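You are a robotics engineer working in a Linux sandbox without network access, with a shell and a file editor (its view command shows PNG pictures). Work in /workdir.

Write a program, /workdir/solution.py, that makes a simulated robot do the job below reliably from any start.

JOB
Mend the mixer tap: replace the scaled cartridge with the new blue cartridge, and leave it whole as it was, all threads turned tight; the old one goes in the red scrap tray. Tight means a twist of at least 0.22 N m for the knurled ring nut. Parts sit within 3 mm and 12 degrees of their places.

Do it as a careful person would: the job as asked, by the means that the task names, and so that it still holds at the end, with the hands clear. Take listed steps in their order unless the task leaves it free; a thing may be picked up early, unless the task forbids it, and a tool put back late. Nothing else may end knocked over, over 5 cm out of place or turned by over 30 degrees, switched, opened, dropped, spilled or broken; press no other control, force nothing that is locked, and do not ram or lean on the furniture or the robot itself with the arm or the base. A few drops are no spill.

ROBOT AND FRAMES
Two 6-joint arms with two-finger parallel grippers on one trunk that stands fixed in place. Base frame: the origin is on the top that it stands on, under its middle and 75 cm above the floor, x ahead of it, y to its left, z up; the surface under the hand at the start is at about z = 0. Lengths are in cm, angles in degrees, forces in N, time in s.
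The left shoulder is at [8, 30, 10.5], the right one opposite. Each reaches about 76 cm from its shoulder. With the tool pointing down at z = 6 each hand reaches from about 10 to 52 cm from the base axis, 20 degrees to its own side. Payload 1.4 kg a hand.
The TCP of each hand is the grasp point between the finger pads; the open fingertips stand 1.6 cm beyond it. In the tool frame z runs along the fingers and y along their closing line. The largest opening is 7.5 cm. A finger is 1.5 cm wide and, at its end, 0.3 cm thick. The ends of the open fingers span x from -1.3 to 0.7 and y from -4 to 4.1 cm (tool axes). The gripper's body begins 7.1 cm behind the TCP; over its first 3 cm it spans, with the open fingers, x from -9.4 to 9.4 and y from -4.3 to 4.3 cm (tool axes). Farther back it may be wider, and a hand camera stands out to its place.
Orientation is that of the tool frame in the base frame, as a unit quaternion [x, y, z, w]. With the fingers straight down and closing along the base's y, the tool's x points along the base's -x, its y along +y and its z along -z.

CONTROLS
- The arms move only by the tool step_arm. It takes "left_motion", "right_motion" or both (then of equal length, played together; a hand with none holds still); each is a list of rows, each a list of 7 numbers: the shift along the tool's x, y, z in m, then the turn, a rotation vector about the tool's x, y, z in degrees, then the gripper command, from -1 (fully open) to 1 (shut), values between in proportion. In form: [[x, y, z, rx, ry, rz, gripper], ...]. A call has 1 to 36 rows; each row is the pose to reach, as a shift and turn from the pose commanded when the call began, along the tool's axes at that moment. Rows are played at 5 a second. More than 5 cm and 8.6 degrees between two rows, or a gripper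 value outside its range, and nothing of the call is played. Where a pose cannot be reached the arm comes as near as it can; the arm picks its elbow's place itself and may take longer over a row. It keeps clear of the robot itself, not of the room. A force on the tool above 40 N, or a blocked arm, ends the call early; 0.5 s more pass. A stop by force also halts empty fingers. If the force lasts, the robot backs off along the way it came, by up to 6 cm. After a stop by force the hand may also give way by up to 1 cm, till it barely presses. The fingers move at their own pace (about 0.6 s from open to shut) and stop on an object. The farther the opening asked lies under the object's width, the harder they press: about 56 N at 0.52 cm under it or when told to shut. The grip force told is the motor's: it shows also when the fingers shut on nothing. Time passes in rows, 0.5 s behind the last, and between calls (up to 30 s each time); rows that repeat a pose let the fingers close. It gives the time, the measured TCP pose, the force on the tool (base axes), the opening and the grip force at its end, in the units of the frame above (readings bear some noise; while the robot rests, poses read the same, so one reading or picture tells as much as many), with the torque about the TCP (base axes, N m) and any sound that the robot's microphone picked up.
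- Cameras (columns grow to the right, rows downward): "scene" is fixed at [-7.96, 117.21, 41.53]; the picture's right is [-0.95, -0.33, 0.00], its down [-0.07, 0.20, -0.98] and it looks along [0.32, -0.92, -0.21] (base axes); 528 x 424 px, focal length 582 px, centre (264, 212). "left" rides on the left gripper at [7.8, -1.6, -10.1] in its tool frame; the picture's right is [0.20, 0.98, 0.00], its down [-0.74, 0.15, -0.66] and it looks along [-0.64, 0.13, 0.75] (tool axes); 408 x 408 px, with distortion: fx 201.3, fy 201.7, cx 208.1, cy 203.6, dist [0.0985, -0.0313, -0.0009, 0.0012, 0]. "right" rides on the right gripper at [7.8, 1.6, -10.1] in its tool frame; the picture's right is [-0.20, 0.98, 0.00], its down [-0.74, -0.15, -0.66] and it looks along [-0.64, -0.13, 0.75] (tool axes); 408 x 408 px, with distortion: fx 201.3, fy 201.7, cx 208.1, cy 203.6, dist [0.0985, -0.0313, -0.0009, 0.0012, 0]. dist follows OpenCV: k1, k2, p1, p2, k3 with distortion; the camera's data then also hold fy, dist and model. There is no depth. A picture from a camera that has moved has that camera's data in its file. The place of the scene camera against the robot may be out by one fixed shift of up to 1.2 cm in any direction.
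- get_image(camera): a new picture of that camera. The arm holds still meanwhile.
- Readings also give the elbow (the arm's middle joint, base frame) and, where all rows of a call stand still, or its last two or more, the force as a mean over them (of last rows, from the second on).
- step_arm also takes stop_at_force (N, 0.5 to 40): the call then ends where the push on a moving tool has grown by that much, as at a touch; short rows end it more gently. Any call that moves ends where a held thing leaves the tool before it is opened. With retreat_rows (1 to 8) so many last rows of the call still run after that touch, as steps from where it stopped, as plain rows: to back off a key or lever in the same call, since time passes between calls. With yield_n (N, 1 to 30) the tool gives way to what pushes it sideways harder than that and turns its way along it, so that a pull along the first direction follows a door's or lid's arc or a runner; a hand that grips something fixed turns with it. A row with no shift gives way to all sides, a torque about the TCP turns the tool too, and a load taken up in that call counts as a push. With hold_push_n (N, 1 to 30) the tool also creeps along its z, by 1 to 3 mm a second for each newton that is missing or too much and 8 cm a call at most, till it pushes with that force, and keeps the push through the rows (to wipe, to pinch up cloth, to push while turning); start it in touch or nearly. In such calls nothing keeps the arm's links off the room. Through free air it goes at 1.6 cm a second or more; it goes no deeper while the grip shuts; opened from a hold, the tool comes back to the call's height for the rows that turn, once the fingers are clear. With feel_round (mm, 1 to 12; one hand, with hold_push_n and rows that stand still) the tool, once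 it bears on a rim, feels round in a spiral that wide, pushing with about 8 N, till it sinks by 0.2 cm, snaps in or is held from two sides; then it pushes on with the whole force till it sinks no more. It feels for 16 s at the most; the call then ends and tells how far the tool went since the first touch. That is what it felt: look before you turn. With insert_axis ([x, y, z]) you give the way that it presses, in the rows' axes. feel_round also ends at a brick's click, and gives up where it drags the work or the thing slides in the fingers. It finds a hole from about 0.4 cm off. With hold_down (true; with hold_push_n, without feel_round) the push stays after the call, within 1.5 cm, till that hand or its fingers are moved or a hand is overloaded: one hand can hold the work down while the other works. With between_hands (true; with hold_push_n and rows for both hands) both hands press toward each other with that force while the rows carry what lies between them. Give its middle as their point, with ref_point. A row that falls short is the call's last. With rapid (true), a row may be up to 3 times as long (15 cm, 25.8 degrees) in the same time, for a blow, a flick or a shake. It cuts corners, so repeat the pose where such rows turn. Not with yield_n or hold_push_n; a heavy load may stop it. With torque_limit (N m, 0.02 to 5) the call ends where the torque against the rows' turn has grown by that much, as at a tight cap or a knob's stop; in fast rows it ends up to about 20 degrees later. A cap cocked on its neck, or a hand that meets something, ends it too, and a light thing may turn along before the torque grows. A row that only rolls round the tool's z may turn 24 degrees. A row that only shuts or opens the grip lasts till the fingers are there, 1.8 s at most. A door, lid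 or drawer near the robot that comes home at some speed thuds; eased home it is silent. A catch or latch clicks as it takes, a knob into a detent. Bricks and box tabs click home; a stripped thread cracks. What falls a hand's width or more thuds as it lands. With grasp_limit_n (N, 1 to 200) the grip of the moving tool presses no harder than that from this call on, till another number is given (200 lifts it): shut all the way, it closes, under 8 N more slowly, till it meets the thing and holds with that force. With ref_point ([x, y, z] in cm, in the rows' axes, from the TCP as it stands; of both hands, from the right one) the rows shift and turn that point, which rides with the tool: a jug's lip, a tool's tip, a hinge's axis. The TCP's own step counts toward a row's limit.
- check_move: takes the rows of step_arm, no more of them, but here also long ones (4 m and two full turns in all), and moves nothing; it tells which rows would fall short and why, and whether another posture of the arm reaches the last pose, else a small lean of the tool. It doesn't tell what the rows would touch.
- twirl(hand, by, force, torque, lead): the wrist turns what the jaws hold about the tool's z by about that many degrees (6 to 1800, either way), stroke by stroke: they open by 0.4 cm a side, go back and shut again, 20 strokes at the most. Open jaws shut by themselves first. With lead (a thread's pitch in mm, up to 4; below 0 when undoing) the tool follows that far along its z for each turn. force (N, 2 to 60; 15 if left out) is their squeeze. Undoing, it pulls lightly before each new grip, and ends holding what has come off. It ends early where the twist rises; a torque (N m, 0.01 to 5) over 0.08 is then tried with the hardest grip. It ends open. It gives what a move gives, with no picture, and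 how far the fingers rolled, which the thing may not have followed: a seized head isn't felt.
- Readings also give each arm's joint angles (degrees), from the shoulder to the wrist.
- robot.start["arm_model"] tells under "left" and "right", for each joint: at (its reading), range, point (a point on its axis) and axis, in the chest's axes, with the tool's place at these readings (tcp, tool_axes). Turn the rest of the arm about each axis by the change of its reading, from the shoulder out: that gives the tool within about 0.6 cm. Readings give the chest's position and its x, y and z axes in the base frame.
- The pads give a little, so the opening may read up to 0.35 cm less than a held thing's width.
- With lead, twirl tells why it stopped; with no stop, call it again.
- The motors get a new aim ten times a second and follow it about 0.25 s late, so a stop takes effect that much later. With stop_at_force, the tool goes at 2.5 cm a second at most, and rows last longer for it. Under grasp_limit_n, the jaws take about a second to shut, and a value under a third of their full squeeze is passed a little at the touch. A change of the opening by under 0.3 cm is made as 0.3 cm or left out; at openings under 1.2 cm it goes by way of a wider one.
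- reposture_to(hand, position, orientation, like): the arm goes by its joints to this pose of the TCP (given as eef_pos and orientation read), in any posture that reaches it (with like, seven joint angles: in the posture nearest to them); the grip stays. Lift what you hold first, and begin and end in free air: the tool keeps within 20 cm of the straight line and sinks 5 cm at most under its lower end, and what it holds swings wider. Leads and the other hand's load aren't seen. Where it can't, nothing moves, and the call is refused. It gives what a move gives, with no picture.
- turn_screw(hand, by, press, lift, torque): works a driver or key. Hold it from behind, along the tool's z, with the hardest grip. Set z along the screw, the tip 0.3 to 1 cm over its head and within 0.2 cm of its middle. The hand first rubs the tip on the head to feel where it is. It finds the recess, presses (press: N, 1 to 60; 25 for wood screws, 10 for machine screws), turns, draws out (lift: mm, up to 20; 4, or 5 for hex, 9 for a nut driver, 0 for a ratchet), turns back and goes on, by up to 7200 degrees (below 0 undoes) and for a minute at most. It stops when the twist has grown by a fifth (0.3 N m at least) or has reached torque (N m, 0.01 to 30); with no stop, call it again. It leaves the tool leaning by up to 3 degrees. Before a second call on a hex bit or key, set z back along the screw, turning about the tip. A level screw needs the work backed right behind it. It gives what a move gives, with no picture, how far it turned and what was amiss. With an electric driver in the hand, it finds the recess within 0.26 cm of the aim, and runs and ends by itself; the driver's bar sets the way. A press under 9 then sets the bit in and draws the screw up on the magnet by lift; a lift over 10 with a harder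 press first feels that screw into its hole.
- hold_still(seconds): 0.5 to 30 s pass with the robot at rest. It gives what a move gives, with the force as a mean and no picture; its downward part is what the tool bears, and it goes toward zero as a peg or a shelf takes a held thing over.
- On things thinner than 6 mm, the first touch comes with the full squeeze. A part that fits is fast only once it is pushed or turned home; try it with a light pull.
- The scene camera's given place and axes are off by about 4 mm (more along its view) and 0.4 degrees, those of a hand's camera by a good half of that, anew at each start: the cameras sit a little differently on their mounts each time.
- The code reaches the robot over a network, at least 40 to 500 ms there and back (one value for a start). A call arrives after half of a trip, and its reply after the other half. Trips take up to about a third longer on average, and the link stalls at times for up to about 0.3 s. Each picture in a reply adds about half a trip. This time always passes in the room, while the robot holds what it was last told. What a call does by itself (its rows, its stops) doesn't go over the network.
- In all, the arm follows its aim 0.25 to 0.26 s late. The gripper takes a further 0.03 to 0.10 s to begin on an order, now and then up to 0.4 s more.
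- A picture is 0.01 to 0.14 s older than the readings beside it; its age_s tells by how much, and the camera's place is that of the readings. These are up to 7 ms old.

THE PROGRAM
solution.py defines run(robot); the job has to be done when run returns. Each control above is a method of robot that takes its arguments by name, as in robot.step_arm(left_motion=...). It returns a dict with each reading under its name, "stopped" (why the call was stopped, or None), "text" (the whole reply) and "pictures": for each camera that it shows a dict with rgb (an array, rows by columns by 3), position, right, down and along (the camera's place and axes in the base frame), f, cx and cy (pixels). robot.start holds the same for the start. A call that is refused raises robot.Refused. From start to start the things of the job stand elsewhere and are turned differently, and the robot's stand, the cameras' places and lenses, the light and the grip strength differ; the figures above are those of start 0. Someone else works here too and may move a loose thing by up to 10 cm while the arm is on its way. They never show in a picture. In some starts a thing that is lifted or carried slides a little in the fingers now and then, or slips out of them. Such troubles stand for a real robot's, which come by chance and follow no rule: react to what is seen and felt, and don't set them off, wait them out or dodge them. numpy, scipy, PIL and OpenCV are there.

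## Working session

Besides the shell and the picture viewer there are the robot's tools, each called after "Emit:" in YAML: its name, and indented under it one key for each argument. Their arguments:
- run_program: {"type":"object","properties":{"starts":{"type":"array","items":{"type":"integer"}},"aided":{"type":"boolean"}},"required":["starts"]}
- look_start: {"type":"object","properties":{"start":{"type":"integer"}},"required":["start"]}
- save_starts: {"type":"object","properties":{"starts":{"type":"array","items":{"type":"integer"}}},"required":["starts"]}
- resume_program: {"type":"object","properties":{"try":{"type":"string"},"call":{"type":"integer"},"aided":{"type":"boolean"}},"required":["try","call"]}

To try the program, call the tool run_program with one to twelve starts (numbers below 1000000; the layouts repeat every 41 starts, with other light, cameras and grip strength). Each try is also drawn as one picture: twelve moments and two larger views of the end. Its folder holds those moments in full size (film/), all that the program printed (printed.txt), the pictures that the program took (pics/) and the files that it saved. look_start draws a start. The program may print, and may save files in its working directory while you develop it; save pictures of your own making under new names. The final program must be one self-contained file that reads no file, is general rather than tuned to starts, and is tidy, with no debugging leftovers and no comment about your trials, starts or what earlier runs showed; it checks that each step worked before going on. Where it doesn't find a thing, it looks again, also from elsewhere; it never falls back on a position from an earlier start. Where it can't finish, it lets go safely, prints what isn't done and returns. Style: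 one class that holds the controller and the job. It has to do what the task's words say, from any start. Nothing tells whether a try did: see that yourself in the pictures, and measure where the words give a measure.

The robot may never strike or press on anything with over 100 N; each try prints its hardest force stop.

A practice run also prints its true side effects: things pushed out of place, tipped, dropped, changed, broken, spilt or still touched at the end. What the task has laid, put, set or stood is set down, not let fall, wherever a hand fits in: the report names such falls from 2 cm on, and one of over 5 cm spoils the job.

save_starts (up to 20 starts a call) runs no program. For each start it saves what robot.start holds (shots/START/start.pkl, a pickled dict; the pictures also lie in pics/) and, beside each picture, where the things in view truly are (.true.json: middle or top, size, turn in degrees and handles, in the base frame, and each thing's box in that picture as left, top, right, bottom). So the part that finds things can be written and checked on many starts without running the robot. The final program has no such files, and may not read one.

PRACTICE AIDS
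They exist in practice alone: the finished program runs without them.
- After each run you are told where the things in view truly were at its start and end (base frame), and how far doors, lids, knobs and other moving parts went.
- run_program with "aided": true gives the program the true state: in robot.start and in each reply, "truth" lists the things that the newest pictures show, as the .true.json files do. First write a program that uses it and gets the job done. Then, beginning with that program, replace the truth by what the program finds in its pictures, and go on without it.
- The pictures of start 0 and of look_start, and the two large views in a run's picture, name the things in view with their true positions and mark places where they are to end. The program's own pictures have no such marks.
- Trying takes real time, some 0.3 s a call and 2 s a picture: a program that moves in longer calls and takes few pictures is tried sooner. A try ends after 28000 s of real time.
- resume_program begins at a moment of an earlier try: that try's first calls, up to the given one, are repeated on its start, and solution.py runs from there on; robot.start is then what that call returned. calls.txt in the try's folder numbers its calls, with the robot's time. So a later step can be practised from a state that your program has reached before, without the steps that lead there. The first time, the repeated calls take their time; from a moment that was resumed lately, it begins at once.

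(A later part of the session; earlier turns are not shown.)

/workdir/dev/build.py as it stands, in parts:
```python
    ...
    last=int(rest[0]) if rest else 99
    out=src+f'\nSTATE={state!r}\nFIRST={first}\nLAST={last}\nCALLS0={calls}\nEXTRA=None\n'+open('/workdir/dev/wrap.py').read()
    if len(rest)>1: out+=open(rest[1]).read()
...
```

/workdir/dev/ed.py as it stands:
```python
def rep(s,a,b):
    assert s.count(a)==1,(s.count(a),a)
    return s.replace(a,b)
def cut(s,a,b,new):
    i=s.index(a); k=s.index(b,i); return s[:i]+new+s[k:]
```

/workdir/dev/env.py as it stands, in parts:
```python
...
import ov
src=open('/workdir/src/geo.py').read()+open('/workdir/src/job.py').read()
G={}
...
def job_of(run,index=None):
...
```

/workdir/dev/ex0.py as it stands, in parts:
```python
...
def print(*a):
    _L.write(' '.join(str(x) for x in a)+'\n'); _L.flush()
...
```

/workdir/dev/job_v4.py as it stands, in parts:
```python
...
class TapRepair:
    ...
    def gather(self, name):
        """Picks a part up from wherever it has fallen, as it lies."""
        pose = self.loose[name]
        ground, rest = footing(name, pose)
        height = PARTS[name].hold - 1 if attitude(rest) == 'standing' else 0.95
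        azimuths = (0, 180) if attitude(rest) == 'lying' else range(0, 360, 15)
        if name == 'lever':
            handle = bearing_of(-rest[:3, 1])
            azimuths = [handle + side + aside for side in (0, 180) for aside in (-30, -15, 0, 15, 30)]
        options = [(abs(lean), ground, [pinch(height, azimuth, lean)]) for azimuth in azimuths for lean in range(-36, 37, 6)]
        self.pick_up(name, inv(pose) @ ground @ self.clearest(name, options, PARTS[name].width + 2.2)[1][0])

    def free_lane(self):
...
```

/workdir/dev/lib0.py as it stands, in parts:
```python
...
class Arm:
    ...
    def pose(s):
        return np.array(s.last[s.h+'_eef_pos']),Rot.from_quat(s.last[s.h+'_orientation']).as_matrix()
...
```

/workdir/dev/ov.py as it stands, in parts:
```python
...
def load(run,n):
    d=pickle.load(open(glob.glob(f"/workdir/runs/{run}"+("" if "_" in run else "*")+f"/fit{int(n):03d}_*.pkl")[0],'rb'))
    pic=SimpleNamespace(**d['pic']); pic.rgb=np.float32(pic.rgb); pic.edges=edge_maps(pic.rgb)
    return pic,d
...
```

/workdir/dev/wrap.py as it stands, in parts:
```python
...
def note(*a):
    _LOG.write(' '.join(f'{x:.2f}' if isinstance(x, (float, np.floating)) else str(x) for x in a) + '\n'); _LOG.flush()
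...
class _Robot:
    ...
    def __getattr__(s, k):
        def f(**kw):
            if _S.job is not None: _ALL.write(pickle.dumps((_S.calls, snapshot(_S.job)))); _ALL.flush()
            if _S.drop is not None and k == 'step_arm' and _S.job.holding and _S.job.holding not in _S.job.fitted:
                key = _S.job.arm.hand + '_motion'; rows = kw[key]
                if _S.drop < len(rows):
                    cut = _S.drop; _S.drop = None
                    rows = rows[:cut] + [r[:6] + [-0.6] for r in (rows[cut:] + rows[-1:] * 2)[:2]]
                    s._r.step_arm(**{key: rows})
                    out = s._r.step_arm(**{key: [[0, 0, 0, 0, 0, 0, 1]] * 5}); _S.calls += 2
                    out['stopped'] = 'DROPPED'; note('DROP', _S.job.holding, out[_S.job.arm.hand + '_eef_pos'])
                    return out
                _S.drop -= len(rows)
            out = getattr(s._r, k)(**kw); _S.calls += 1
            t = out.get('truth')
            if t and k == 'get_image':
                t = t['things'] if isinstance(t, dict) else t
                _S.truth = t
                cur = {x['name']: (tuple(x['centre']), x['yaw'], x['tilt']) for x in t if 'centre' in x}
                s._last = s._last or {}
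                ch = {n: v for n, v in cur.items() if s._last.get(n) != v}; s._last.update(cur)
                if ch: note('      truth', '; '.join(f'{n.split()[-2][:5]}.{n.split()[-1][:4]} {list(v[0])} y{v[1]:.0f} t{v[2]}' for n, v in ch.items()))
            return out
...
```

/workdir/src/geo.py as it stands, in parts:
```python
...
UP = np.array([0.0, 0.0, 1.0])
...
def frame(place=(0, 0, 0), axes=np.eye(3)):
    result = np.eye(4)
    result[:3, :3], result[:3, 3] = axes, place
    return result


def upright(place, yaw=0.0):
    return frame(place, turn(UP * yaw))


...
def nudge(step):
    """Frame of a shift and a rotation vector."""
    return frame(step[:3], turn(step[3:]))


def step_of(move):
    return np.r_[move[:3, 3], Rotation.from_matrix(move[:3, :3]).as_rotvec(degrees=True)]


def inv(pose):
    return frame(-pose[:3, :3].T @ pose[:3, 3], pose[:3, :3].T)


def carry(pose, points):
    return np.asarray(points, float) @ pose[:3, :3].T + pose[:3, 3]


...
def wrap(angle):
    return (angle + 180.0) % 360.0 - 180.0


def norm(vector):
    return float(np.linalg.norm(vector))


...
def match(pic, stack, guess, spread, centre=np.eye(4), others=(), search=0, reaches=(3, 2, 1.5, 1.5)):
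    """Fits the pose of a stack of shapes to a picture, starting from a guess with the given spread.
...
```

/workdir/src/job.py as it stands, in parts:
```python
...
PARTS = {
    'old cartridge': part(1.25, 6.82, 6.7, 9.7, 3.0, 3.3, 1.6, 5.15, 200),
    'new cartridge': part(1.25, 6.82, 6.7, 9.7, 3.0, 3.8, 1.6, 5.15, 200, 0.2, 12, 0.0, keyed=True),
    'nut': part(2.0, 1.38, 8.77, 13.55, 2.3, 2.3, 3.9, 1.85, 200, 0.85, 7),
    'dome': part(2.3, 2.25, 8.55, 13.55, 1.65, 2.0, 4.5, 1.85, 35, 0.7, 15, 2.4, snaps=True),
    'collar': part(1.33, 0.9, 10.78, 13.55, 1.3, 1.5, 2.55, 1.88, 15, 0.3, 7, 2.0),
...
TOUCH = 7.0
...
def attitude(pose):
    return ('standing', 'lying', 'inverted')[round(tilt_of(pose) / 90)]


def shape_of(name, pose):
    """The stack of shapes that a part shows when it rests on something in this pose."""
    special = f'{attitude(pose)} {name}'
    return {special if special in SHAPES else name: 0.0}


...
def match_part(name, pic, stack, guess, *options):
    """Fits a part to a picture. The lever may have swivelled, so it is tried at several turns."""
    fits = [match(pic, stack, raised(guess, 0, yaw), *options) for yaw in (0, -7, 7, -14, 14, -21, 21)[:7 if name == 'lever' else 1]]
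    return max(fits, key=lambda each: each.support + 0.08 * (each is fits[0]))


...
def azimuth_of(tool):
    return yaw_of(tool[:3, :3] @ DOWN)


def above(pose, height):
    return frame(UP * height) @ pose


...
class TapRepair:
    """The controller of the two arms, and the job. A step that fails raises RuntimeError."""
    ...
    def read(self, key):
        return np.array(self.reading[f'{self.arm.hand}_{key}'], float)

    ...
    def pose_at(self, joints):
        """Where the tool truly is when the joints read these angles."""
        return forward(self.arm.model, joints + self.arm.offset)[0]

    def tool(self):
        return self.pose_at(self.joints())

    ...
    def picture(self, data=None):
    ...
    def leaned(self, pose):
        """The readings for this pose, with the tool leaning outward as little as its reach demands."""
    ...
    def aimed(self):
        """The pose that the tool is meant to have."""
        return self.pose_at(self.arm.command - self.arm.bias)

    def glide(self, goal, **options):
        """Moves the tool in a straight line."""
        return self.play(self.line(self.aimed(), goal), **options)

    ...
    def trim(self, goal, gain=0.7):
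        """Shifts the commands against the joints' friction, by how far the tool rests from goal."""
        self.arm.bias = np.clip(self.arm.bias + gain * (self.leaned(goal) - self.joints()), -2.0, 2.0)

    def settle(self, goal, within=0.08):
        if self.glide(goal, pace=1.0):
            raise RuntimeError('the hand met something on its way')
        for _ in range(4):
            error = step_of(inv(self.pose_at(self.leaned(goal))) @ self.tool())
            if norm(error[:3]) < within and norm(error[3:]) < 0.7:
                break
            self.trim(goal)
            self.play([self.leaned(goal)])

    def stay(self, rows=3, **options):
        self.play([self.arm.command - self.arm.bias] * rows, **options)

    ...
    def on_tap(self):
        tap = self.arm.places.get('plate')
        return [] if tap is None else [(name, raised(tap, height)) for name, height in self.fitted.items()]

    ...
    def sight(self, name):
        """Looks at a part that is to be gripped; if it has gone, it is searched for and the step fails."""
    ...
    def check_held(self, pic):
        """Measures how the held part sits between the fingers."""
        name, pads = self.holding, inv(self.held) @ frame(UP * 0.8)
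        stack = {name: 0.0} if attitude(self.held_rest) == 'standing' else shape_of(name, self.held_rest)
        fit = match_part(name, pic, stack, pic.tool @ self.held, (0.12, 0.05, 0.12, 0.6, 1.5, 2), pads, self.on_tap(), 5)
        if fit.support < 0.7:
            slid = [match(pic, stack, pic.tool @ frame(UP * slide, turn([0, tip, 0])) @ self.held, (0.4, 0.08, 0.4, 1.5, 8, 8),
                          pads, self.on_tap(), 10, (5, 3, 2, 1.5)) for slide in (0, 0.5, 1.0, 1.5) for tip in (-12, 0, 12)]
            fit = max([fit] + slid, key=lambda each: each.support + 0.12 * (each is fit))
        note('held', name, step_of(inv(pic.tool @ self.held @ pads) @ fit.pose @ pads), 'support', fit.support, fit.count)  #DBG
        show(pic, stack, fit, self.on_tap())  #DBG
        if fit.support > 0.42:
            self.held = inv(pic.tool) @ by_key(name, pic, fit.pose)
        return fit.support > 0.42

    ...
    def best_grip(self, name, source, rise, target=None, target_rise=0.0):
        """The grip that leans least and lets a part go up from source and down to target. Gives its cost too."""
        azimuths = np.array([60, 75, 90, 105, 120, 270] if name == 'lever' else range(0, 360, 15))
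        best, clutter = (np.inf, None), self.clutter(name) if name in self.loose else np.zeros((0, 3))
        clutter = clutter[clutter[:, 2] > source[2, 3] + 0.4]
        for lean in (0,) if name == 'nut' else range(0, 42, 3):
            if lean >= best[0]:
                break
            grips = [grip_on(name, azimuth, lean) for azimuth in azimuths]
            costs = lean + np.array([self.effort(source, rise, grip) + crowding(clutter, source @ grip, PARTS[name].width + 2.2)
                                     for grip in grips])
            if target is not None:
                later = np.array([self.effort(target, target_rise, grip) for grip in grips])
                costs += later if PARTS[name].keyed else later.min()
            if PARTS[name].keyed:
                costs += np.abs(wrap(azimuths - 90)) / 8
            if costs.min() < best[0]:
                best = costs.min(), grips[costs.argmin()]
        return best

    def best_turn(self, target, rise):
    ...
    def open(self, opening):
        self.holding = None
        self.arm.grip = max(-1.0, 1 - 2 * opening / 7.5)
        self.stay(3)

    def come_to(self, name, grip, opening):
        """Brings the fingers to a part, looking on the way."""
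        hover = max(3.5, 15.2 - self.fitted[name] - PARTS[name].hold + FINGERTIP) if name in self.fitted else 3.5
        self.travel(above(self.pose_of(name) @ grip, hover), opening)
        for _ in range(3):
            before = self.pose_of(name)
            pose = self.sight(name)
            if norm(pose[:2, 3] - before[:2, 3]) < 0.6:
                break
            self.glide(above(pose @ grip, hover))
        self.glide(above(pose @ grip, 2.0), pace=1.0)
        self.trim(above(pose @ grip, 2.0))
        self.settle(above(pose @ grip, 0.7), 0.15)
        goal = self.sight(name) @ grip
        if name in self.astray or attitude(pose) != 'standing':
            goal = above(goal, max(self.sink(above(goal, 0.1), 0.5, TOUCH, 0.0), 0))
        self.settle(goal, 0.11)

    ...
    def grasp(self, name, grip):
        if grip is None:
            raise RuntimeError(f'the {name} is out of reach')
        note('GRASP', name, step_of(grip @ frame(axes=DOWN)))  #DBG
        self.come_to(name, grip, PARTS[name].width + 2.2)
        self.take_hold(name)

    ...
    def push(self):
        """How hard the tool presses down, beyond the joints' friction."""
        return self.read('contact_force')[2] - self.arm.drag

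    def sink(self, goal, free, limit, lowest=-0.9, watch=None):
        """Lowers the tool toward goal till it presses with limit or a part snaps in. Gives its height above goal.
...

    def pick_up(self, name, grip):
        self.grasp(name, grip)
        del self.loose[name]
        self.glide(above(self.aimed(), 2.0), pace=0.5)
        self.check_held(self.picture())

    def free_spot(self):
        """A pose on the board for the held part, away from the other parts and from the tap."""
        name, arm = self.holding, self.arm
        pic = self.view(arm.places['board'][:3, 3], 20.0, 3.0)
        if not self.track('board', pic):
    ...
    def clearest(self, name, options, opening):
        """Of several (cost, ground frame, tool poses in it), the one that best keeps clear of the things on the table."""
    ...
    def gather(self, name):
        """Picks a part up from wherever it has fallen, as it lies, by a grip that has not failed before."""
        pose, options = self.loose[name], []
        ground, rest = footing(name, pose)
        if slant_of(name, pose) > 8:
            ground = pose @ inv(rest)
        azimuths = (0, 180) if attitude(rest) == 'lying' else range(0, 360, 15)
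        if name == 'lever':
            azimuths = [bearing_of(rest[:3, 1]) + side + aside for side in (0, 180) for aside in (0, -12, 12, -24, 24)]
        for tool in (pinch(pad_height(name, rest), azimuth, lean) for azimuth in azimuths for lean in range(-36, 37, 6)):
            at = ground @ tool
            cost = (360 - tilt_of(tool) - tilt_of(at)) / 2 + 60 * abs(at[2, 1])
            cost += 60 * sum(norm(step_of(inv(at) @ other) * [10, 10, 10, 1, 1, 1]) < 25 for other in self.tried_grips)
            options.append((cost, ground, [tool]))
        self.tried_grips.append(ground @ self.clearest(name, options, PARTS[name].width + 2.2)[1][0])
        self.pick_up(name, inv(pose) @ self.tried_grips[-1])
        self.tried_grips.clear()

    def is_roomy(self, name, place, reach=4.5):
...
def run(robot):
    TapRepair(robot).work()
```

```bash
cd /workdir && grep -n "===== 8" -A 40 runs/030_start130/log.txt | cut -c1-220
```

```text
766:===== 8 refit ['nut'] call 360 cpu 60.14
767-GRASP nut [  0.09  -0.05   1.85   0.     0.   150.  ]
768-    #361 t590.6 n24 l [27.81 41.54  6.95] err [-0.14  0.09  0.07] [0.1 0.5 0.6] F [0.9, -0.5, 1.7] T [0.03, 0.04, 0.05] w 6.10 0.10  
769-      truth mixer.leve [23.9, 43.6, 2.3] y-45 t0
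770-spot nut [27.86 41.76  1.52] -127.03 tilt 0.06 moved [-0.05  0.18 -0.08] support 0.66 122
771-      [fit080]
772-  tint nut [1.14 0.22]
773-    #363 t592.1 n3 l [27.76 41.73  5.37] err [-0.26 -0.03  0.29] [0.1 0.9 0.7] F [4.0, 0.7, 10.7] T [0.29, 0.16, -0.02] w 6.08 0.00  
774-    #364 t593.9 n3 l [27.76 41.73  4.07] err [-0.37 -0.05  1.49] [0.9 0.5 0.5] F [2.2, -1.6, 13.7] T [0.42, 0.12, -0.04] w 6.08 0.00 stopped in row 3 (left hand): the force on the tool passed its limit at 41 N (the r
775-TROUBLE the hand met something on its way ['refit', 'pick_up', 'grasp', 'come_to', 'settle']
776-    #365 t600.1 n28 l [27.39 41.67 18.  ] err [ 0.06  0.01 -0.31] [-0.5  0.8  0.2] F [-0.9, -1.2, -2.9] T [-0.02, -0.05, -0.02] w 6.10 0.10  ['stops so far: 1, the hardest at 41 N']
777-GRASP nut [  0.09  -0.05   1.85   0.     0.   150.  ]
778-    #366 t601.6 n2 l [27.45 41.69 18.  ] err [ 0.07  0.02 -0.24] [-0.5  0.8  0. ] F [-2.5, -2.6, -3.2] T [0.0, -0.03, -0.01] w 6.10 0.00  ['stops so far: 1, the hardest at 41 N']
779-    #368 t605.7 n13 l [27.76 41.73  6.87] err [-0.14 -0.05  0.18] [0.2 0.3 0.4] F [-0.7, 0.3, 1.0] T [-0.04, 0.06, 0.03] w 6.10 0.10  ['stops so far: 1, the hardest at 41 N']
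780-spot nut [27.91 41.72  1.51] -127.03 tilt 0.03 moved [ 0.05 -0.05 -0.01] support 0.69 122
781-      [fit081]
782-  tint nut [1.12 0.22]
783-    #370 t607.1 n3 l [27.82 41.68  5.36] err [-0.3  -0.08  0.29] [0.1 0.7 0.2] F [2.9, 2.0, 9.7] T [0.22, 0.14, -0.05] w 6.08 0.00  ['stops so far: 1, the hardest at 41 N']
784-    #371 t608.4 n3 l [27.82 41.68  4.06] err [-0.63 -0.13  1.04] [0.3 1.4 0.2] F [6.9, -2.5, 36.5] T [0.98, 0.36, -0.12] w 6.05 0.00  ['stops so far: 1, the hardest at 41 N']
785-    #372 t609.3 n2 l [27.82 41.68  4.06] err [-0.42 -0.05  1.49] [0.9 0.6 0.2] F [1.1, -1.5, 17.6] T [0.52, 0.12, -0.08] w 6.08 0.10 stopped in row 2 (left hand): the force on the tool passed its limit at 52 N (the r
786-    #373 t610.4 n2 l [27.82 41.68  4.06] err [-0.44 -0.04  1.5 ] [1.  0.6 0.2] F [4.7, -1.2, 18.0] T [0.49, 0.21, -0.13] w 6.08 0.00 stopped in row 2 (left hand): the force on the tool passed its limit at 64 N (the r
787-    #374 t611.4 n2 l [27.82 41.68  4.06] err [-0.42 -0.04  1.49] [1.  0.8 0.2] F [0.5, -2.0, 15.3] T [0.45, 0.08, -0.1] w 6.08 0.00 stopped in row 2 (left hand): the force on the tool passed its limit at 53 N (the re
788-    #375 t612.5 n2 l [27.82 41.68  4.06] err [-0.43 -0.03  1.48] [1.  0.9 0.1] F [2.2, -3.4, 16.6] T [0.52, 0.12, -0.13] w 6.08 0.10 stopped in row 2 (left hand): the force on the tool passed its limit at 62 N (the r
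789-spot nut [27.79 41.7   1.52] -127.03 tilt 0.13 moved [-0.12 -0.02  0.  ] support 0.73 122
790-      [fit082]
791-  tint nut [1.36 0.22]
792-    #377 t614.1 n5 l [27.7  41.65  3.37] err [-0.32 -0.02  2.16] [1.2 0.7 0.1] F [0.6, -2.8, 16.8] T [0.52, 0.11, -0.08] w 6.08 0.00 stopped in row 4 (left hand): the force on the tool passed its limit at 54 N (the r
793-TROUBLE the hand met something on its way ['refit', 'pick_up', 'grasp', 'come_to', 'settle']
794-    #378 t620.4 n28 l [27.37 41.64 18.  ] err [ 0.04  0.04 -0.58] [-0.5  0.9  0.2] F [0.1, -0.8, -2.9] T [0.02, -0.04, 0.01] w 6.10 0.00  ['stops so far: 6, the hardest at 64 N']
795-GRASP nut [  0.09  -0.05   1.85   0.     0.   150.  ]
796-    #379 t621.9 n2 l [27.41 41.67 18.  ] err [-0.02 -0.01 -0.58] [-0.5  1.   0. ] F [-1.1, -1.4, -3.4] T [0.0, -0.07, -0.01] w 6.10 0.00  ['stops so far: 6, the hardest at 64 N']
797-    #381 t626.0 n13 l [27.7  41.65  6.87] err [-0.18  0.01  0.18] [0.1 0.4 0.2] F [0.0, -0.3, 1.9] T [0.04, 0.07, 0.0] w 6.10 0.10  ['stops so far: 6, the hardest at 64 N']
798-spot nut [27.91 41.71  1.47] -127.03 tilt 0.08 moved [ 0.12  0.02 -0.04] support 0.65 122
799-      [fit083]
800-  tint nut [1.14 0.23]
801-    #383 t627.5 n3 l [27.81 41.68  5.32] err [-0.37 -0.11  0.33] [0.1 0.8 0.1] F [2.1, 0.1, 10.1] T [0.23, 0.1, -0.01] w 6.08 0.10  ['stops so far: 6, the hardest at 64 N']
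802-    #384 t629.5 n3 l [27.81 41.68  4.02] err [-0.49 -0.02  1.57] [0.9 0.8 0.2] F [0.5, -1.8, 12.6] T [0.39, 0.1, -0.05] w 6.08 0.10 stopped in row 3 (left hand): the force on the tool passed its limit at 40 N (the re
803-TROUBLE the hand met something on its way ['refit', 'pick_up', 'grasp', 'come_to', 'settle']
804-    #385 t635.8 n28 l [27.32 41.65 18.  ] err [ 0.04  0.04 -0.34] [-0.4  0.7  0.1] F [0.4, -0.6, -2.3] T [0.01, -0.05, 0.0] w 6.10 0.10  ['stops so far: 7, the hardest at 64 N']
805-GRASP nut [  0.09  -0.05   1.85   0.     0.   150.  ]
806-    #386 t637.2 n2 l [27.36 41.7  18.  ] err [ 0.03  0.01 -0.28] [-0.5  0.8 -0. ] F [0.4, -0.9, -2.8] T [0.03, -0.05, 0.03] w 6.10 0.10  ['stops so far: 7, the hardest at 64 N']
```

```bash
cd /workdir && grep -n "#368 " -A 22 runs/030_start142/log.txt | cut -c1-200; echo; grep -n "#643 " -A 20 runs/026_start94/log.txt | cut -c1-200
```

```text
706:    #368 t557.3 n2 l [25.61 34.79  3.08] err [-0.03 -0.   -0.06] [-0.2  0.1 -0. ] F [-1.6, 0.4, 0.1] T [0.01, 0.08, -0.01] w 6.05 0.00  
707-spot nut [25.7  34.86  0.59] -130.36 tilt 0.11 moved [0.   0.03 0.06] support 0.60 122
708-      [fit078]
709-  tint nut [1.33 0.28]
710-    #370 t558.5 n2 l [25.6  34.82  2.44] err [-0.15  0.    0.19] [-0.3  0.4  0.2] F [2.4, -0.4, 8.0] T [0.27, -0.01, -0.05] w 6.05 0.00  
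711-    #371 t559.5 n2 l [25.6  34.82  2.44] err [-0.14 -0.06  0.17] [ 0.1  0.3 -0.1] F [4.4, -0.1, 13.0] T [0.42, 0.04, -0.12] w 6.05 0.10  
712-    #372 t560.5 n2 l [25.6  34.82  2.44] err [-0.14 -0.07  0.16] [ 0.1  0.4 -0.2] F [-0.2, 0.6, 13.2] T [0.37, -0.04, -0.09] w 6.05 0.00  
713-    #373 t561.4 n2 l [25.6  34.82  2.44] err [-0.19  0.01  0.11] [0.2 0.4 0.2] F [3.5, -2.4, 22.6] T [0.79, 0.06, -0.17] w 6.03 0.10  
714-    #374 t562.4 n2 l [25.6  34.82  2.44] err [-0.23 -0.01  0.09] [0.1 0.3 0.1] F [5.0, -1.4, 22.6] T [0.79, 0.1, -0.17] w 6.03 0.10  
715-    #375 t564.8 n7 l [25.6  34.82  2.44] err [-0.26  0.18  0.06] [0.6 0.6 0.1] F [1.4, 1.2, 22.8] T [0.43, -0.21, -0.05] w 3.83 54.80  
716-    #376 t566.8 n7 l [25.6  34.82  4.44] err [ 0.39  0.06 -0.62] [-0.  -0.5  0.1] F [-0.2, 0.4, -3.5] T [0.08, 0.01, -0.07] w 3.83 54.80  
717-      truth ring.nut [25.1, 34.4, 3.0] y-43 t1
718-held nut [ 0.05  0.05  0.07 -0.11  0.11 -0.43] support 0.71 96
719-      [fit079]
720-    #378 t572.1 n22 l [29.17 12.82 17.28] err [-0.17  0.06  0.18] [-0.2 -0.  -0.1] F [-3.0, 1.8, -2.8] T [-0.06, -0.02, -0.06] w 3.83 54.80  
721-      truth ring.nut [27.8, 12.3, 16.7] y-15 t4
722-held nut [-0.01  0.01  0.01 -0.13  0.15 -0.05] support 0.65 96
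723-      [fit080]
724-track plate [-0.02 -0.02  0.02  0.03 -0.08 -0.01] support 0.71 349
725-      [fit081]
726-    #380 t574.2 n5 l [29.15 12.82 14.48] err [-0.3   0.15  0.16] [-0.3  0.1  0. ] F [0.0, 0.9, 1.2] T [-0.02, 0.07, -0.02] w 3.83 55.40  
727-    #381 t575.3 n2 l [29.15 12.82 14.48] err [-0.1   0.04 -0.06] [0.1 0.2 0.1] F [-3.8, 2.9, -2.9] T [0.0, 0.04, -0.04] w 3.83 54.90  
728-      truth ring.nut [27.8, 12.3, 13.6] y-15 t1

1303:    #643 t946.7 n2 l [31.37 38.33  3.03] err [-0.14 -0.13  0.19] [-0.1  0.2  1.1] F [3.9, 0.1, 9.4] T [0.32, 0.09, 0.01] w 6.70 0.00  
1304-    #644 t947.7 n2 l [31.37 38.33  3.03] err [-0.17 -0.11  0.17] [-0.1  0.3  0.7] F [-0.8, -1.9, 8.8] T [0.34, 0.03, 0.04] w 6.70 0.00  
1305-    #645 t948.7 n2 l [31.37 38.33  3.03] err [-0.18 -0.11  0.15] [-0.1  0.3  0.2] F [0.2, -1.2, 12.4] T [0.44, 0.06, 0.03] w 6.70 0.00  
1306-    #646 t949.8 n2 l [31.37 38.33  3.03] err [-0.19 -0.09  0.12] [-0.   0.5  0.1] F [-1.9, -2.3, 14.5] T [0.48, 0.04, 0.05] w 6.70 0.10  
1307-    #647 t950.8 n2 l [31.37 38.33  3.03] err [-0.2  -0.06  0.1 ] [-0.1  0.6  0.2] F [-1.0, -3.4, 16.9] T [0.56, 0.04, -0.01] w 6.66 0.00  
1308-    #648 t953.6 n7 l [31.37 38.33  3.03] err [-0.35  0.27  0.06] [ 0.6  0.8 -0.7] F [2.0, 0.9, 16.4] T [0.19, -0.16, 0.01] w 4.50 29.70  
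1309-    #649 t955.2 n5 l [31.37 38.33  5.03] err [ 0.48  0.45 -0.77] [ 0.7 -0.9 -0.7] F [0.3, 0.3, -2.7] T [0.09, 0.0, 0.07] w 4.50 30.30  
1310-      truth dome.cove [31.7, 38.2, 3.2] y-48 t2
1311-held dome [ 0.11 -0.01 -0.11 -0.31  0.27 -2.58] support 0.91 86
1312-      [fit128]
1313-    #651 t960.7 n23 l [31.21 16.63 17.73] err [ 0.01 -0.27 -0.13] [-0.6 -0.1  0.5] F [-5.5, 2.2, -3.8] T [-0.06, 0.0, 0.07] w 4.50 30.50  
1314-      truth dome.cove [31.0, 15.8, 16.6] y-102 t3
1315-held dome [ 0.02 -0.   -0.04 -0.32 -0.48 -1.85] support 0.82 87
1316-      [fit129]
1317-track plate [-0.02  0.12  0.03 -0.09 -0.03 -0.  ] support 0.83 270
1318-      [fit130]
1319-    #653 t963.0 n7 l [31.28 16.64 13.97] err [-0.05 -0.02  0.01] [-0.   0.2  0.4] F [0.5, -0.7, 1.9] T [0.05, 0.04, 0.0] w 4.50 30.40  
1320-      truth dome.cove [30.9, 16.1, 12.9] y-104 t0
1321-held dome [ 0.   -0.    0.01 -0.03  0.25 -0.37] support 0.77 87
1322-      [fit131]
1323-track plate [ 0.06  0.07  0.05 -0.26 -0.17  0.  ] support 0.86 207
```

```bash
cd /workdir && cat dev/env.py && python3 - <<'E'
import sys; sys.path.insert(0,'dev')
from ed import *
s=open('src/job.py').read()
s=cut(s,"    def settle(self","    def stay(self",'''    def settle(self, goal, within=0.08):
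        """Moves the tool to goal, and trims the commands till it rests there."""
        for count in range(5):
            if count:
                self.trim(goal)
            if self.glide(goal, pace=1.0) or self.push() > 28:
                raise RuntimeError('the hand met something on its way')
            error = step_of(inv(self.pose_at(self.leaned(goal))) @ self.tool())
            if norm(error[:3]) < within and norm(error[3:]) < 0.7:
                break

''')
s=rep(s,'''        self.glide(above(pose @ grip, 2.0), pace=1.0)
        self.trim(above(pose @ grip, 2.0))
        self.settle(above(pose @ grip, 0.7), 0.15)
        goal = self.sight(name) @ grip
        if name in self.astray or attitude(pose) != 'standing':
''','''        self.glide(above(pose @ grip, 2.8), pace=1.0)
        if self.sink(above(pose @ grip, 0.7), 0.0, TOUCH, 0.15) > 0.5:
            raise RuntimeError(f'something is in the way of the fingers at the {name}')
        goal = self.sight(name) @ grip
        if name in self.loose:
''')
s=rep(s,'''                costs += np.abs(wrap(azimuths - 90)) / 8
''','''                costs += np.abs(wrap(azimuths - 90)) / 8
            else:
                costs += [sum(40 * (inv(tried) @ source @ grip)[1, 1] ** 2 for tried in self.tried_grips
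                              if norm((tried - source)[:2, 3]) < 1.5) for grip in grips]
''')
s=rep(s,'''    def pick_up(self, name, grip):
        self.grasp(name, grip)
        del self.loose[name]
        self.glide(above(self.aimed(), 2.0), pace=0.5)
        self.check_held(self.picture())
''','''    def pick_up(self, name, grip):
        """Grips a loose part and lifts it. A grip that fails is remembered."""
        if grip is not None:
            self.tried_grips.append(self.loose[name] @ grip)
        self.grasp(name, grip)
        del self.loose[name]
        self.glide(above(self.aimed(), 2.0), pace=0.5)
        self.check_held(self.picture())
        self.tried_grips.clear()
''')
s=rep(s,'''        self.tried_grips.append(ground @ self.clearest(name, options, PARTS[name].width + 2.2)[1][0])
        self.pick_up(name, inv(pose) @ self.tried_grips[-1])
        self.tried_grips.clear()
''','''        self.pick_up(name, inv(pose) @ ground @ self.clearest(name, options, PARTS[name].width + 2.2)[1][0])
''')
open('src/job.py','w').write(s)
w=open('dev/wrap.py').read()
w=rep(w,"for x in t if 'centre' in x}","for x in t if 'centre' in x and 'yaw' in x and 'tilt' in x}")
open('dev/wrap.py','w').write(w)
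E
grep -n "fit149\]" -B6 -A6 runs/030_start138/log.txt | cut -c1-200; grep -h "^held" runs/02[6]_*/log.txt runs/030_*/log.txt | wc -l
```

```text
import sys,glob,pickle
sys.path.insert(0,'/workdir/dev')
from ov import *
import ov
src=open('/workdir/src/geo.py').read()+open('/workdir/src/job.py').read()
G={}
exec(compile(src,'all','exec'),G)
G.update(note=lambda *a:None,show=lambda *a:None,trace=lambda *a:None)
globals().update({k:v for k,v in G.items() if not k.startswith('__')})
np.set_printoptions(suppress=True,precision=2,linewidth=220)
def job_of(run,index=None):
    f=open(glob.glob(f'/workdir/runs/{run}'+('' if '_' in run else '*')+'/allstates.pkl')[0],'rb'); last=None
    while True:
        try: c,raw=pickle.load(f)
        except EOFError: break
        last=raw
        if index is not None and c>=index: break
    st,_,reading=pickle.loads(last)
    job=TapRepair.__new__(TapRepair); vars(job).update(st); job.reading=reading
    return job
import geo; geo.SHAPES=SHAPES
class Refused(Exception): pass
1324-  tint collar [1.6  1.41]
1325-    #629 t1088.1 n2 l [22.04 16.24  3.22] err [0.03 0.07 0.01] [-0.1 -0.1  0.2] F [-0.7, 0.2, 2.9] T [0.09, 0.02, 0.07] w 4.73 0.30  
1326-    #630 t1091.5 n7 l [22.04 16.24  3.22] err [-0.01  0.   -0.15] [-0.   0.  -0.1] F [2.4, -1.9, 0.6] T [0.01, 0.04, 0.0] w 2.60 13.90  
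1327-    #631 t1093.5 n7 l [22.04 16.24  5.22] err [ 0.16 -0.03 -0.32] [-0.  0.  0.] F [0.2, -0.5, -3.5] T [0.0, -0.04, 0.04] w 2.60 13.90  
1328-      truth colla.ring [22.6, 15.8, 3.3] y-71 t0
1329-held collar [-0.2   0.06  0.4  -0.8  -3.59 -1.27] support 0.77 90
1330:      [fit149]
1331-    #633 t1098.6 n19 l [22.28 -0.38 18.01] err [0.   0.25 0.08] [-0.1 -0.4 -0.4] F [-3.5, 5.0, -3.8] T [0.02, -0.06, -0.08] w 2.60 14.00  
1332-      truth colla.ring [22.6, -0.6, 16.5] y-26 t5
1333-held collar [ 0.01 -0.02 -0.04 -0.   -0.17  0.15] support 0.78 89
1334-      [fit150]
1335-track plate [-0.02 -0.17 -0.07 -0.19 -0.39 -0.14] support 0.79 345
1336-      [fit151]
610
```

```bash
cd /workdir && cat dev/ov.py | head -60; OMP_NUM_THREADS=1 python3 dev/ov.py 030_start138 2 5 70 149 150
```

```text
"""ov.py RUN cols scale half n1 n2 ... : overlays of fits (rotated 180), cropped round the fit (half=0: whole)"""
import sys,glob,pickle,numpy as np,cv2
from PIL import Image
sys.path.insert(0,'/workdir/src')
from geo import *
def load(run,n):
    d=pickle.load(open(glob.glob(f"/workdir/runs/{run}"+("" if "_" in run else "*")+f"/fit{int(n):03d}_*.pkl")[0],'rb'))
    pic=SimpleNamespace(**d['pic']); pic.rgb=np.float32(pic.rgb); pic.edges=edge_maps(pic.rgb)
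    return pic,d
def draw(pic,stack,pose,others,sc,half,label='',centre=None,gain=1.5):
    im=cv2.resize(np.uint8(np.clip(pic.rgb*gain,0,255)),None,fx=sc,fy=sc,interpolation=cv2.INTER_CUBIC)
    pts,tan=seen_edges(pic,stack,pose,others) if stack else (np.zeros((0,3)),0)
    if len(pts):
        px,nm=pixels_and_normals(pic,pose,pts,tan); g,c=nearest_edges(pic,px,nm,1.5)
        for p,a,b in zip(px,g,c):
            cv2.circle(im,tuple(np.int32(np.round(((p+0.5)*sc-0.5)*8))),8,(0,255,0) if abs(a)<0.75 and b>0.3 else (255,0,255),-1,cv2.LINE_AA,3)
    if half:
        c=project(pic,carry(pose,[[0,0,max(stack.values())+1]]))[0] if centre is None else np.array(centre)
        x,y=np.int32(np.clip(c,half,408-half)*sc); h=int(half*sc); im=im[y-h:y+h,x-h:x+h]
    im=np.ascontiguousarray(im[::-1,::-1]); cv2.putText(im,label,(3,14),0,0.5,(255,255,0),1)
    return im
def sheet(ims,cols,out='/tmp/a.png'):
    h=max(i.shape[0] for i in ims); w=max(i.shape[1] for i in ims)
    M=np.zeros((h*((len(ims)+cols-1)//cols),w*cols,3),np.uint8)
    for i,im in enumerate(ims): M[(i//cols)*h:(i//cols)*h+im.shape[0],(i%cols)*w:(i%cols)*w+im.shape[1]]=im
    Image.fromarray(M).save(out)
if __name__=='__main__':
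    run,cols,sc,half=sys.argv[1],int(sys.argv[2]),float(sys.argv[3]),int(sys.argv[4]); ims=[]
    for n in sys.argv[5:]:
        raw=n.endswith('r'); n=n.rstrip('r'); pic,d=load(run,n)
        c=project(pic,carry(d['fit']['pose'],[[0,0,max(d['stack'].values())+1]]))[0]
        ims.append(draw(pic,{} if raw else d['stack'],d['fit']['pose'],d['others'],sc,half,f"{n} {list(d['stack'])[-1]} {d['fit']['support']:.2f}",c))
    sheet(ims,cols)
```

View /tmp/a.png

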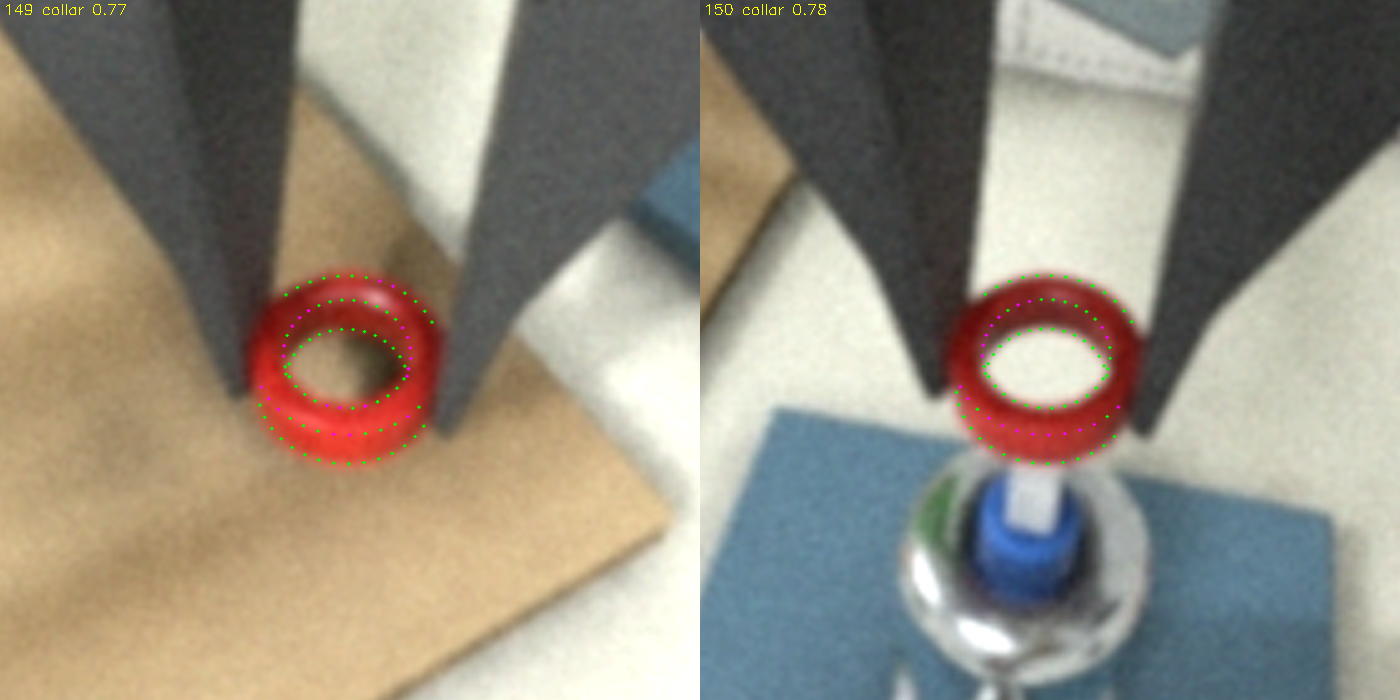

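```bash
cd /workdir && cat > /tmp/h.py <<'E'
import sys,re; sys.path.insert(0,'/workdir/dev')
from env import *
for f in sorted(glob.glob('/workdir/runs/02[0-6]_*/log.txt')+glob.glob('/workdir/runs/030_*/log.txt')):
    L=open(f).read().split('\n'); run=f.split('/')[-2]
    for i,l in enumerate(L):
        m=re.match(r'held (.*?) \[(.*?)\] support (\S+)',l)
        if not m: continue
        e=np.array(m[2].split(),float)
        if norm(e[:3])>0.33 and run[:3] in('026','030') or norm(e[:3])>0.6:
            n=int(re.search(r'fit(\d+)',L[i+1])[1]); pic,d=load(run,n)
            try: job=job_of(run,d['call']-1)
            except Exception as x: print(run,n,m[1],e,m[3]); continue
            name=job.holding; pads=inv(job.held)@frame(UP*0.8)
            a=match_part(name,pic,d['stack'],pic.tool@job.held,(0.12,0.05,0.12,0.6,1.5,2),pads,d['others'],5)
            b=match_part(name,pic,d['stack'],pic.tool@job.held,(0.12,0.05,0.12,0.6,1.5,2),pads,d['others'],0)
            st=lambda x: step_of(inv(pic.tool@job.held@pads)@x.pose@pads)
            print(run,n,m[1],e,m[3],'| first',st(a),round(a.support,2),'| local',st(b),round(b.support,2))
E
OMP_NUM_THREADS=1 python3 /tmp/h.py
```

```text
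021_start48 150 dome [-0.27  0.08  0.59 -0.35 -4.86 -1.84] 0.78 | first [ 0.    0.02 -0.03  0.11  0.05 -0.04] 0.64 | local [ 0.01  0.02 -0.04  0.1   0.07 -0.04] 0.65
021_start48 269 new cartridge [-0.4   0.09  1.03  0.1  -0.42 -7.27] 0.75 | first [-0.01  0.    0.02 -0.11  0.03  0.11] 0.62 | local [-0.01  0.    0.02 -0.11  0.03  0.11] 0.62
022_start48 78 lever [ 0.52  0.1   1.5   0.66 12.96 -5.  ] 0.45 | first [-0.06 -0.   -0.06  0.01 -0.04 -0.68] 0.16 | local [-0.01  0.01 -0.01  0.    0.05  0.06] 0.15
023_start3 36 dome [ 0.34 -0.    1.19  0.07  0.63  0.09] 0.90 | first [-0.09  0.01 -0.07  0.06  0.16 -0.03] 0.31 | local [-0.02  0.01 -0.02  0.02  0.13 -0.05] 0.35
024_start54 142 old cartridge [-0.65  0.07  0.6   0.04 -1.42  1.32] 0.60 | first [-0.03  0.11  0.05  0.02 -0.01  2.36] 0.45 | local [-0.    0.02 -0.01 -0.   -0.08 -0.11] 0.55
024_start55 55 dome [-0.51  0.08  0.66  0.32 -7.07 -2.22] 0.81 | first [-0.03 -0.   -0.11 -0.06 -2.51  0.03] 0.63 | local [-0.02 -0.    0.04  0.01  0.02  0.  ] 0.79
024_start56 144 old cartridge [-0.45 -0.07  0.49  0.27 -7.25 -4.51] 0.58 | first [ 0.06 -0.02 -0.    0.01 -1.05 -0.8 ] 0.38 | local [ 0.05 -0.01 -0.01  0.01 -1.34 -0.41] 0.36
024_start56 158 old cartridge [-0.61 -0.04  0.47  0.28 -6.95 -4.57] 0.55 | first [-0.13 -0.02 -0.14 -0.01 -0.76 -0.63] 0.35 | local [-0.12  0.01 -0.02 -0.01  1.38 -1.72] 0.44
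024_start56 160 old cartridge [-0.91  0.02  1.37 -0.04 -3.77  2.8 ] 0.62 | first [-0.05  0.08 -0.02 -0.13 -0.9   3.48] 0.48 | local [ 0.02 -0.01 -0.08 -0.01 -1.03  0.81] 0.48
024_start58 111 dome [-0.4   0.07  0.51  0.23 -6.28 -3.33] 0.84 | first [-0.07  0.03 -0.1  -0.13 -3.41 -0.15] 0.66 | local [ 0.    0.01 -0.02 -0.07  0.08 -0.09] 0.81
025_start59 48 dome [-0.66  0.07  0.44  0.29 -2.46  1.6 ] 0.70 | first [-0.22  0.01 -0.22 -0.1  -0.51  0.02] 0.55 | local [-0.05 -0.01 -0.13  0.01 -0.61 -0.01] 0.56
025_start84 139 dome [-0.49  0.1   0.46  0.3  -0.79 -0.52] 0.61 | first [-0.08 -0.03 -0.12 -0.05 -0.99  0.07] 0.43 | local [-0.05 -0.03  0.02 -0.11  0.13  0.  ] 0.5
026_start96 68 old cartridge [-0.62 -0.15  0.63  0.44  0.12  3.2 ] 0.76 | first [-0.02 -0.    0.01  0.05 -0.18 -0.24] 0.63 | local [-0.02 -0.    0.01  0.05 -0.18 -0.24] 0.63
030_start138 109 nut [-0.35  0.05  0.31 -0.5   0.94 -0.9 ] 0.68 | first [-0.16 -0.    0.04 -0.02  2.23  0.04] 0.55 | local [ 0.02  0.02 -0.04  0.02 -0.3  -0.05] 0.61
030_start138 149 collar [-0.2   0.06  0.4  -0.8  -3.59 -1.27] 0.77 | first [-0.01  0.02  0.03 -0.06  0.02 -0.08] 0.6 | local [-0.01  0.02  0.03 -0.06  0.01 -0.07] 0.62
```

```bash
cd /workdir && python3 - <<'E'
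import sys; sys.path.insert(0,'dev')
from ed import *
s=open('src/job.py').read()
s=cut(s,'''        """Measures how the held part sits''',"        note('held'",'''        """Measures how the held part sits between the fingers: about as before, or slid downward."""
        name, guess = self.holding, pic.tool @ self.held
        pads = inv(guess) @ upright(carry(pic.tool, UP * 0.8), azimuth_of(pic.tool))
        stack = {name: 0.0} if attitude(self.held_rest) == 'standing' else shape_of(name, self.held_rest)
        fit = max((match_part(name, pic, stack, guess, (0.12, 0.05, 0.12, 0.6, 1.5, 2), pads, self.on_tap(), search)
                   for search in (5, 0)), key=lambda each: each.support)
        if fit.support < 0.7:
            slid = [match(pic, stack, guess @ pads @ nudge([0, 0, -slide, 0, tip, 0]) @ inv(pads), (0.1, 0.05, 0.5, 1.5, 8, 8),
                          pads, self.on_tap(), 10, (5, 3, 2, 1.5)) for slide in (0, 0.5, 1.0, 1.5) for tip in (-12, 0, 12)]
            fit = max([fit] + slid, key=lambda each: each.support + 0.14 * (each is fit))
''')
open('src/job.py','w').write(s)
E
cat > /tmp/h.py <<'E'
import sys,re; sys.path.insert(0,'/workdir/dev')
from env import *
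import env
files=sorted(glob.glob('/workdir/runs/02[1-6]_*/log.txt')+glob.glob('/workdir/runs/030_*/log.txt'))[int(sys.argv[1])::2]
out=[]
env.G['note']=lambda *a: out.append(a)
for f in files:
    L=open(f).read().split('\n'); run=f.split('/')[-2]
    S={}
    try: fh=open(f.replace('log.txt','allstates.pkl'),'rb')
    except: continue
    while True:
        try: c,raw=pickle.load(fh); S[c]=raw
        except Exception: break
    for i,l in enumerate(L):
        m=re.match(r'held (.*?) \[(.*?)\] support (\S+)',l)
        if not m: continue
        e=np.array(m[2].split(),float)
        n=int(re.search(r'fit(\d+)',L[i+1])[1]); pic,d=load(run,n)
        if d['call']-1 not in S: continue
        st,_,reading=pickle.loads(S[d['call']-1]); job=TapRepair.__new__(TapRepair); vars(job).update(st); job.reading=reading
        before=job.held; pads=inv(before)@frame(UP*0.8)
        job.check_held(pic); new=step_of(inv(before@pads)@job.held@pads)
        if norm(e[:3])>0.3 or norm(new[:3])>0.3 or norm(new[3:5])>4: print(run,n,m[1],e,m[3],'-> new',new,round(out[-1][4],2),flush=True)
E
(OMP_NUM_THREADS=1 python3 /tmp/h.py 0 > /tmp/h0.txt &  OMP_NUM_THREADS=1 python3 /tmp/h.py 1 > /tmp/h1.txt; wait); sort /tmp/h0.txt /tmp/h1.txt
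```

```text
021_start42 99 old cartridge [-0.24  0.02  0.36 -0.03  1.27 -0.49] 0.81 -> new [-0.05 -0.01  0.04  0.03 -1.5   0.07] 0.54
021_start44 181 new cartridge [-0.17 -0.03 -0.27  0.05 -0.04 -1.4 ] 0.69 -> new [-0.18 -0.05 -0.25  0.32 -0.03 -0.42] 0.71
021_start46 30 lever [-0.29  0.08  0.39  0.32  1.94  1.41] 0.72 -> new [-0.04  0.04  0.01  0.35  2.98  1.1 ] 0.65
021_start48 150 dome [-0.27  0.08  0.59 -0.35 -4.86 -1.84] 0.78 -> new [-0.11  0.04  0.41  1.28  2.75  0.41] 0.8
021_start48 223 old cartridge [ 0.03  0.03  0.28  0.46  5.53 -1.09] 0.79 -> new [ 0.04  0.03  0.26  0.5   5.42 -0.99] 0.81
021_start48 269 new cartridge [-0.4   0.09  1.03  0.1  -0.42 -7.27] 0.75 -> new [-0.01  0.    0.02 -0.09  0.03  0.05] 0.62
022_start48 78 lever [ 0.52  0.1   1.5   0.66 12.96 -5.  ] 0.45 -> new [ 0.06  0.1  -1.22 -0.71  1.91 -2.46] 0.45
023_start3 36 dome [ 0.34 -0.    1.19  0.07  0.63  0.09] 0.90 -> new [ 0.32 -0.    1.22  0.12  0.78  0.52] 0.89
023_start3 87 nut [-0.31 -0.   -0.23 -0.17 -0.11  0.  ] 0.87 -> new [-0.31 -0.   -0.23 -0.17 -0.1  -0.  ] 0.87
024_start54 140 old cartridge [-0.27  0.05 -0.06 -0.02  2.01  0.84] 0.70 -> new [-0.09  0.05 -0.29 -0.05  3.67  1.49] 0.59
024_start54 142 old cartridge [-0.65  0.07  0.6   0.04 -1.42  1.32] 0.60 -> new [-0.    0.02 -0.01 -0.01 -0.04 -0.09] 0.53
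024_start54 206 nut [-0.06  0.05 -0.04 -0.13  0.68 -0.26] 0.70 -> new [ 0.23  0.   -0.31 -0.61  0.24 -0.4 ] 0.91
024_start54 27 lever [ 0.16  0.06 -0.18 -0.19 -0.6  -0.21] 0.57 -> new [ 0.21  0.07 -0.23 -0.18 -0.41 -0.34] 0.67
024_start54 29 lever [ 0.23 -0.05 -0.2  -0.38 -8.98  5.59] 0.87 -> new [ 0.08  0.01 -0.06 -0.18 -0.62  0.96] 0.71
024_start54 328 lever [ 0.33  0.15 -0.19 -0.22  2.93 10.41] 0.51 -> new [ 0.02  0.06  0.03  0.76  1.5  15.11] 0.62
024_start54 56 dome [-0.21  0.06  0.22 -0.13 -5.3  -2.1 ] 0.85 -> new [-0.18  0.05  0.2  -0.15 -5.76 -3.61] 0.85
024_start55 55 dome [-0.51  0.08  0.66  0.32 -7.07 -2.22] 0.81 -> new [-0.02 -0.    0.04  0.01  0.02 -0.  ] 0.79
024_start56 144 old cartridge [-0.45 -0.07  0.49  0.27 -7.25 -4.51] 0.58 -> new [-0.  0.  0. -0.  0.  0.] 0.42
024_start56 158 old cartridge [-0.61 -0.04  0.47  0.28 -6.95 -4.57] 0.55 -> new [-0.13  0.01 -0.03 -0.02  1.55 -1.72] 0.47
024_start56 160 old cartridge [-0.91  0.02  1.37 -0.04 -3.77  2.8 ] 0.62 -> new [-0.05  0.08 -0.02 -0.47 -0.86  3.64] 0.51
024_start57 147 dome [ 0.28  0.01 -0.24 -0.33  1.08  0.21] 0.93 -> new [ 0.28  0.01 -0.24 -0.34  1.09 -0.02] 0.94
024_start58 111 dome [-0.4   0.07  0.51  0.23 -6.28 -3.33] 0.84 -> new [ 0.    0.01 -0.02 -0.07  0.05 -0.07] 0.8
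024_start58 138 dome [ 0.2   0.   -0.27 -0.4   0.7   0.01] 0.79 -> new [ 0.2   0.   -0.26 -0.41  0.69 -0.12] 0.8
025_start57 60 lever [ -0.17  -0.02   0.08   0.74 -13.36   4.04] 0.49 -> new [ -0.17  -0.03   0.07   0.76 -13.37   4.04] 0.49
025_start59 48 dome [-0.66  0.07  0.44  0.29 -2.46  1.6 ] 0.70 -> new [-0.05 -0.01 -0.13 -0.   -0.61 -0.01] 0.56
025_start82 30 lever [-0.2  -0.04 -0.42 -2.43  3.15  1.53] 0.75 -> new [-0.2  -0.04 -0.42 -2.51  3.1   1.5 ] 0.75
025_start82 435 lever [-0.39 -0.11  0.17  0.12 -4.98 -0.7 ] 0.75 -> new [-0.16 -0.1  -0.06 -0.16  0.25 -1.62] 0.52
025_start82 64 lever [-0.18 -0.1  -0.1  -0.42 13.67 -2.28] 0.77 -> new [-0.19 -0.11 -0.07 -0.15  7.03 -0.74] 0.76
025_start83 32 lever [-0.35  0.11  0.43  0.29  0.44  1.16] 0.85 -> new [-0.06  0.06  0.21  0.18 -3.42  0.72] 0.84
025_start84 129 dome [ -0.24  -0.07   0.49  -0.14  -3.16 -11.62] 0.56 -> new [  0.25  -0.03   0.11   0.51 -15.2   -2.04] 0.58
025_start84 139 dome [-0.49  0.1   0.46  0.3  -0.79 -0.52] 0.61 -> new [-0.05 -0.03  0.01 -0.1   0.27  0.05] 0.49
025_start85 41 lever [-0.3   0.04  0.32 -0.54  2.45  0.15] 0.84 -> new [-0.11  0.    0.18 -0.24 -1.   -0.17] 0.73
026_start100 85 nut [-0.    0.01 -0.    0.01  0.18 -0.03] 0.66 -> new [ 0.3  -0.03 -0.31 -0.85 -0.25  2.49] 0.83
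026_start93 76 nut [ 0.01  0.01 -0.01 -0.06  0.27 -0.07] 0.65 -> new [ 0.24 -0.01 -0.18 -0.42 -1.67  1.7 ] 0.81
026_start93 78 nut [-0.02  0.    0.01 -0.07 -0.11 -0.02] 0.65 -> new [ 0.27 -0.02 -0.23 -0.47 -1.56  3.67] 0.82
026_start96 68 old cartridge [-0.62 -0.15  0.63  0.44  0.12  3.2 ] 0.76 -> new [-0.02 -0.    0.01  0.05 -0.18 -0.24] 0.62
026_start97 121 collar [  0.23  -0.01  -0.01  -0.79 -19.66   0.19] 0.80 -> new [  0.19  -0.01   0.06  -0.77 -20.54  -0.19] 0.79
026_start98 85 nut [-0.02  0.01  0.02 -0.05 -0.05 -0.07] 0.68 -> new [ 0.25 -0.02 -0.19 -0.63 -2.04  2.21] 0.83
030_start138 109 nut [-0.35  0.05  0.31 -0.5   0.94 -0.9 ] 0.68 -> new [ 0.02  0.02 -0.04  0.02 -0.3  -0.04] 0.61
030_start138 149 collar [-0.2   0.06  0.4  -0.8  -3.59 -1.27] 0.77 -> new [-0.01  0.02  0.03 -0.06  0.01 -0.07] 0.62
```

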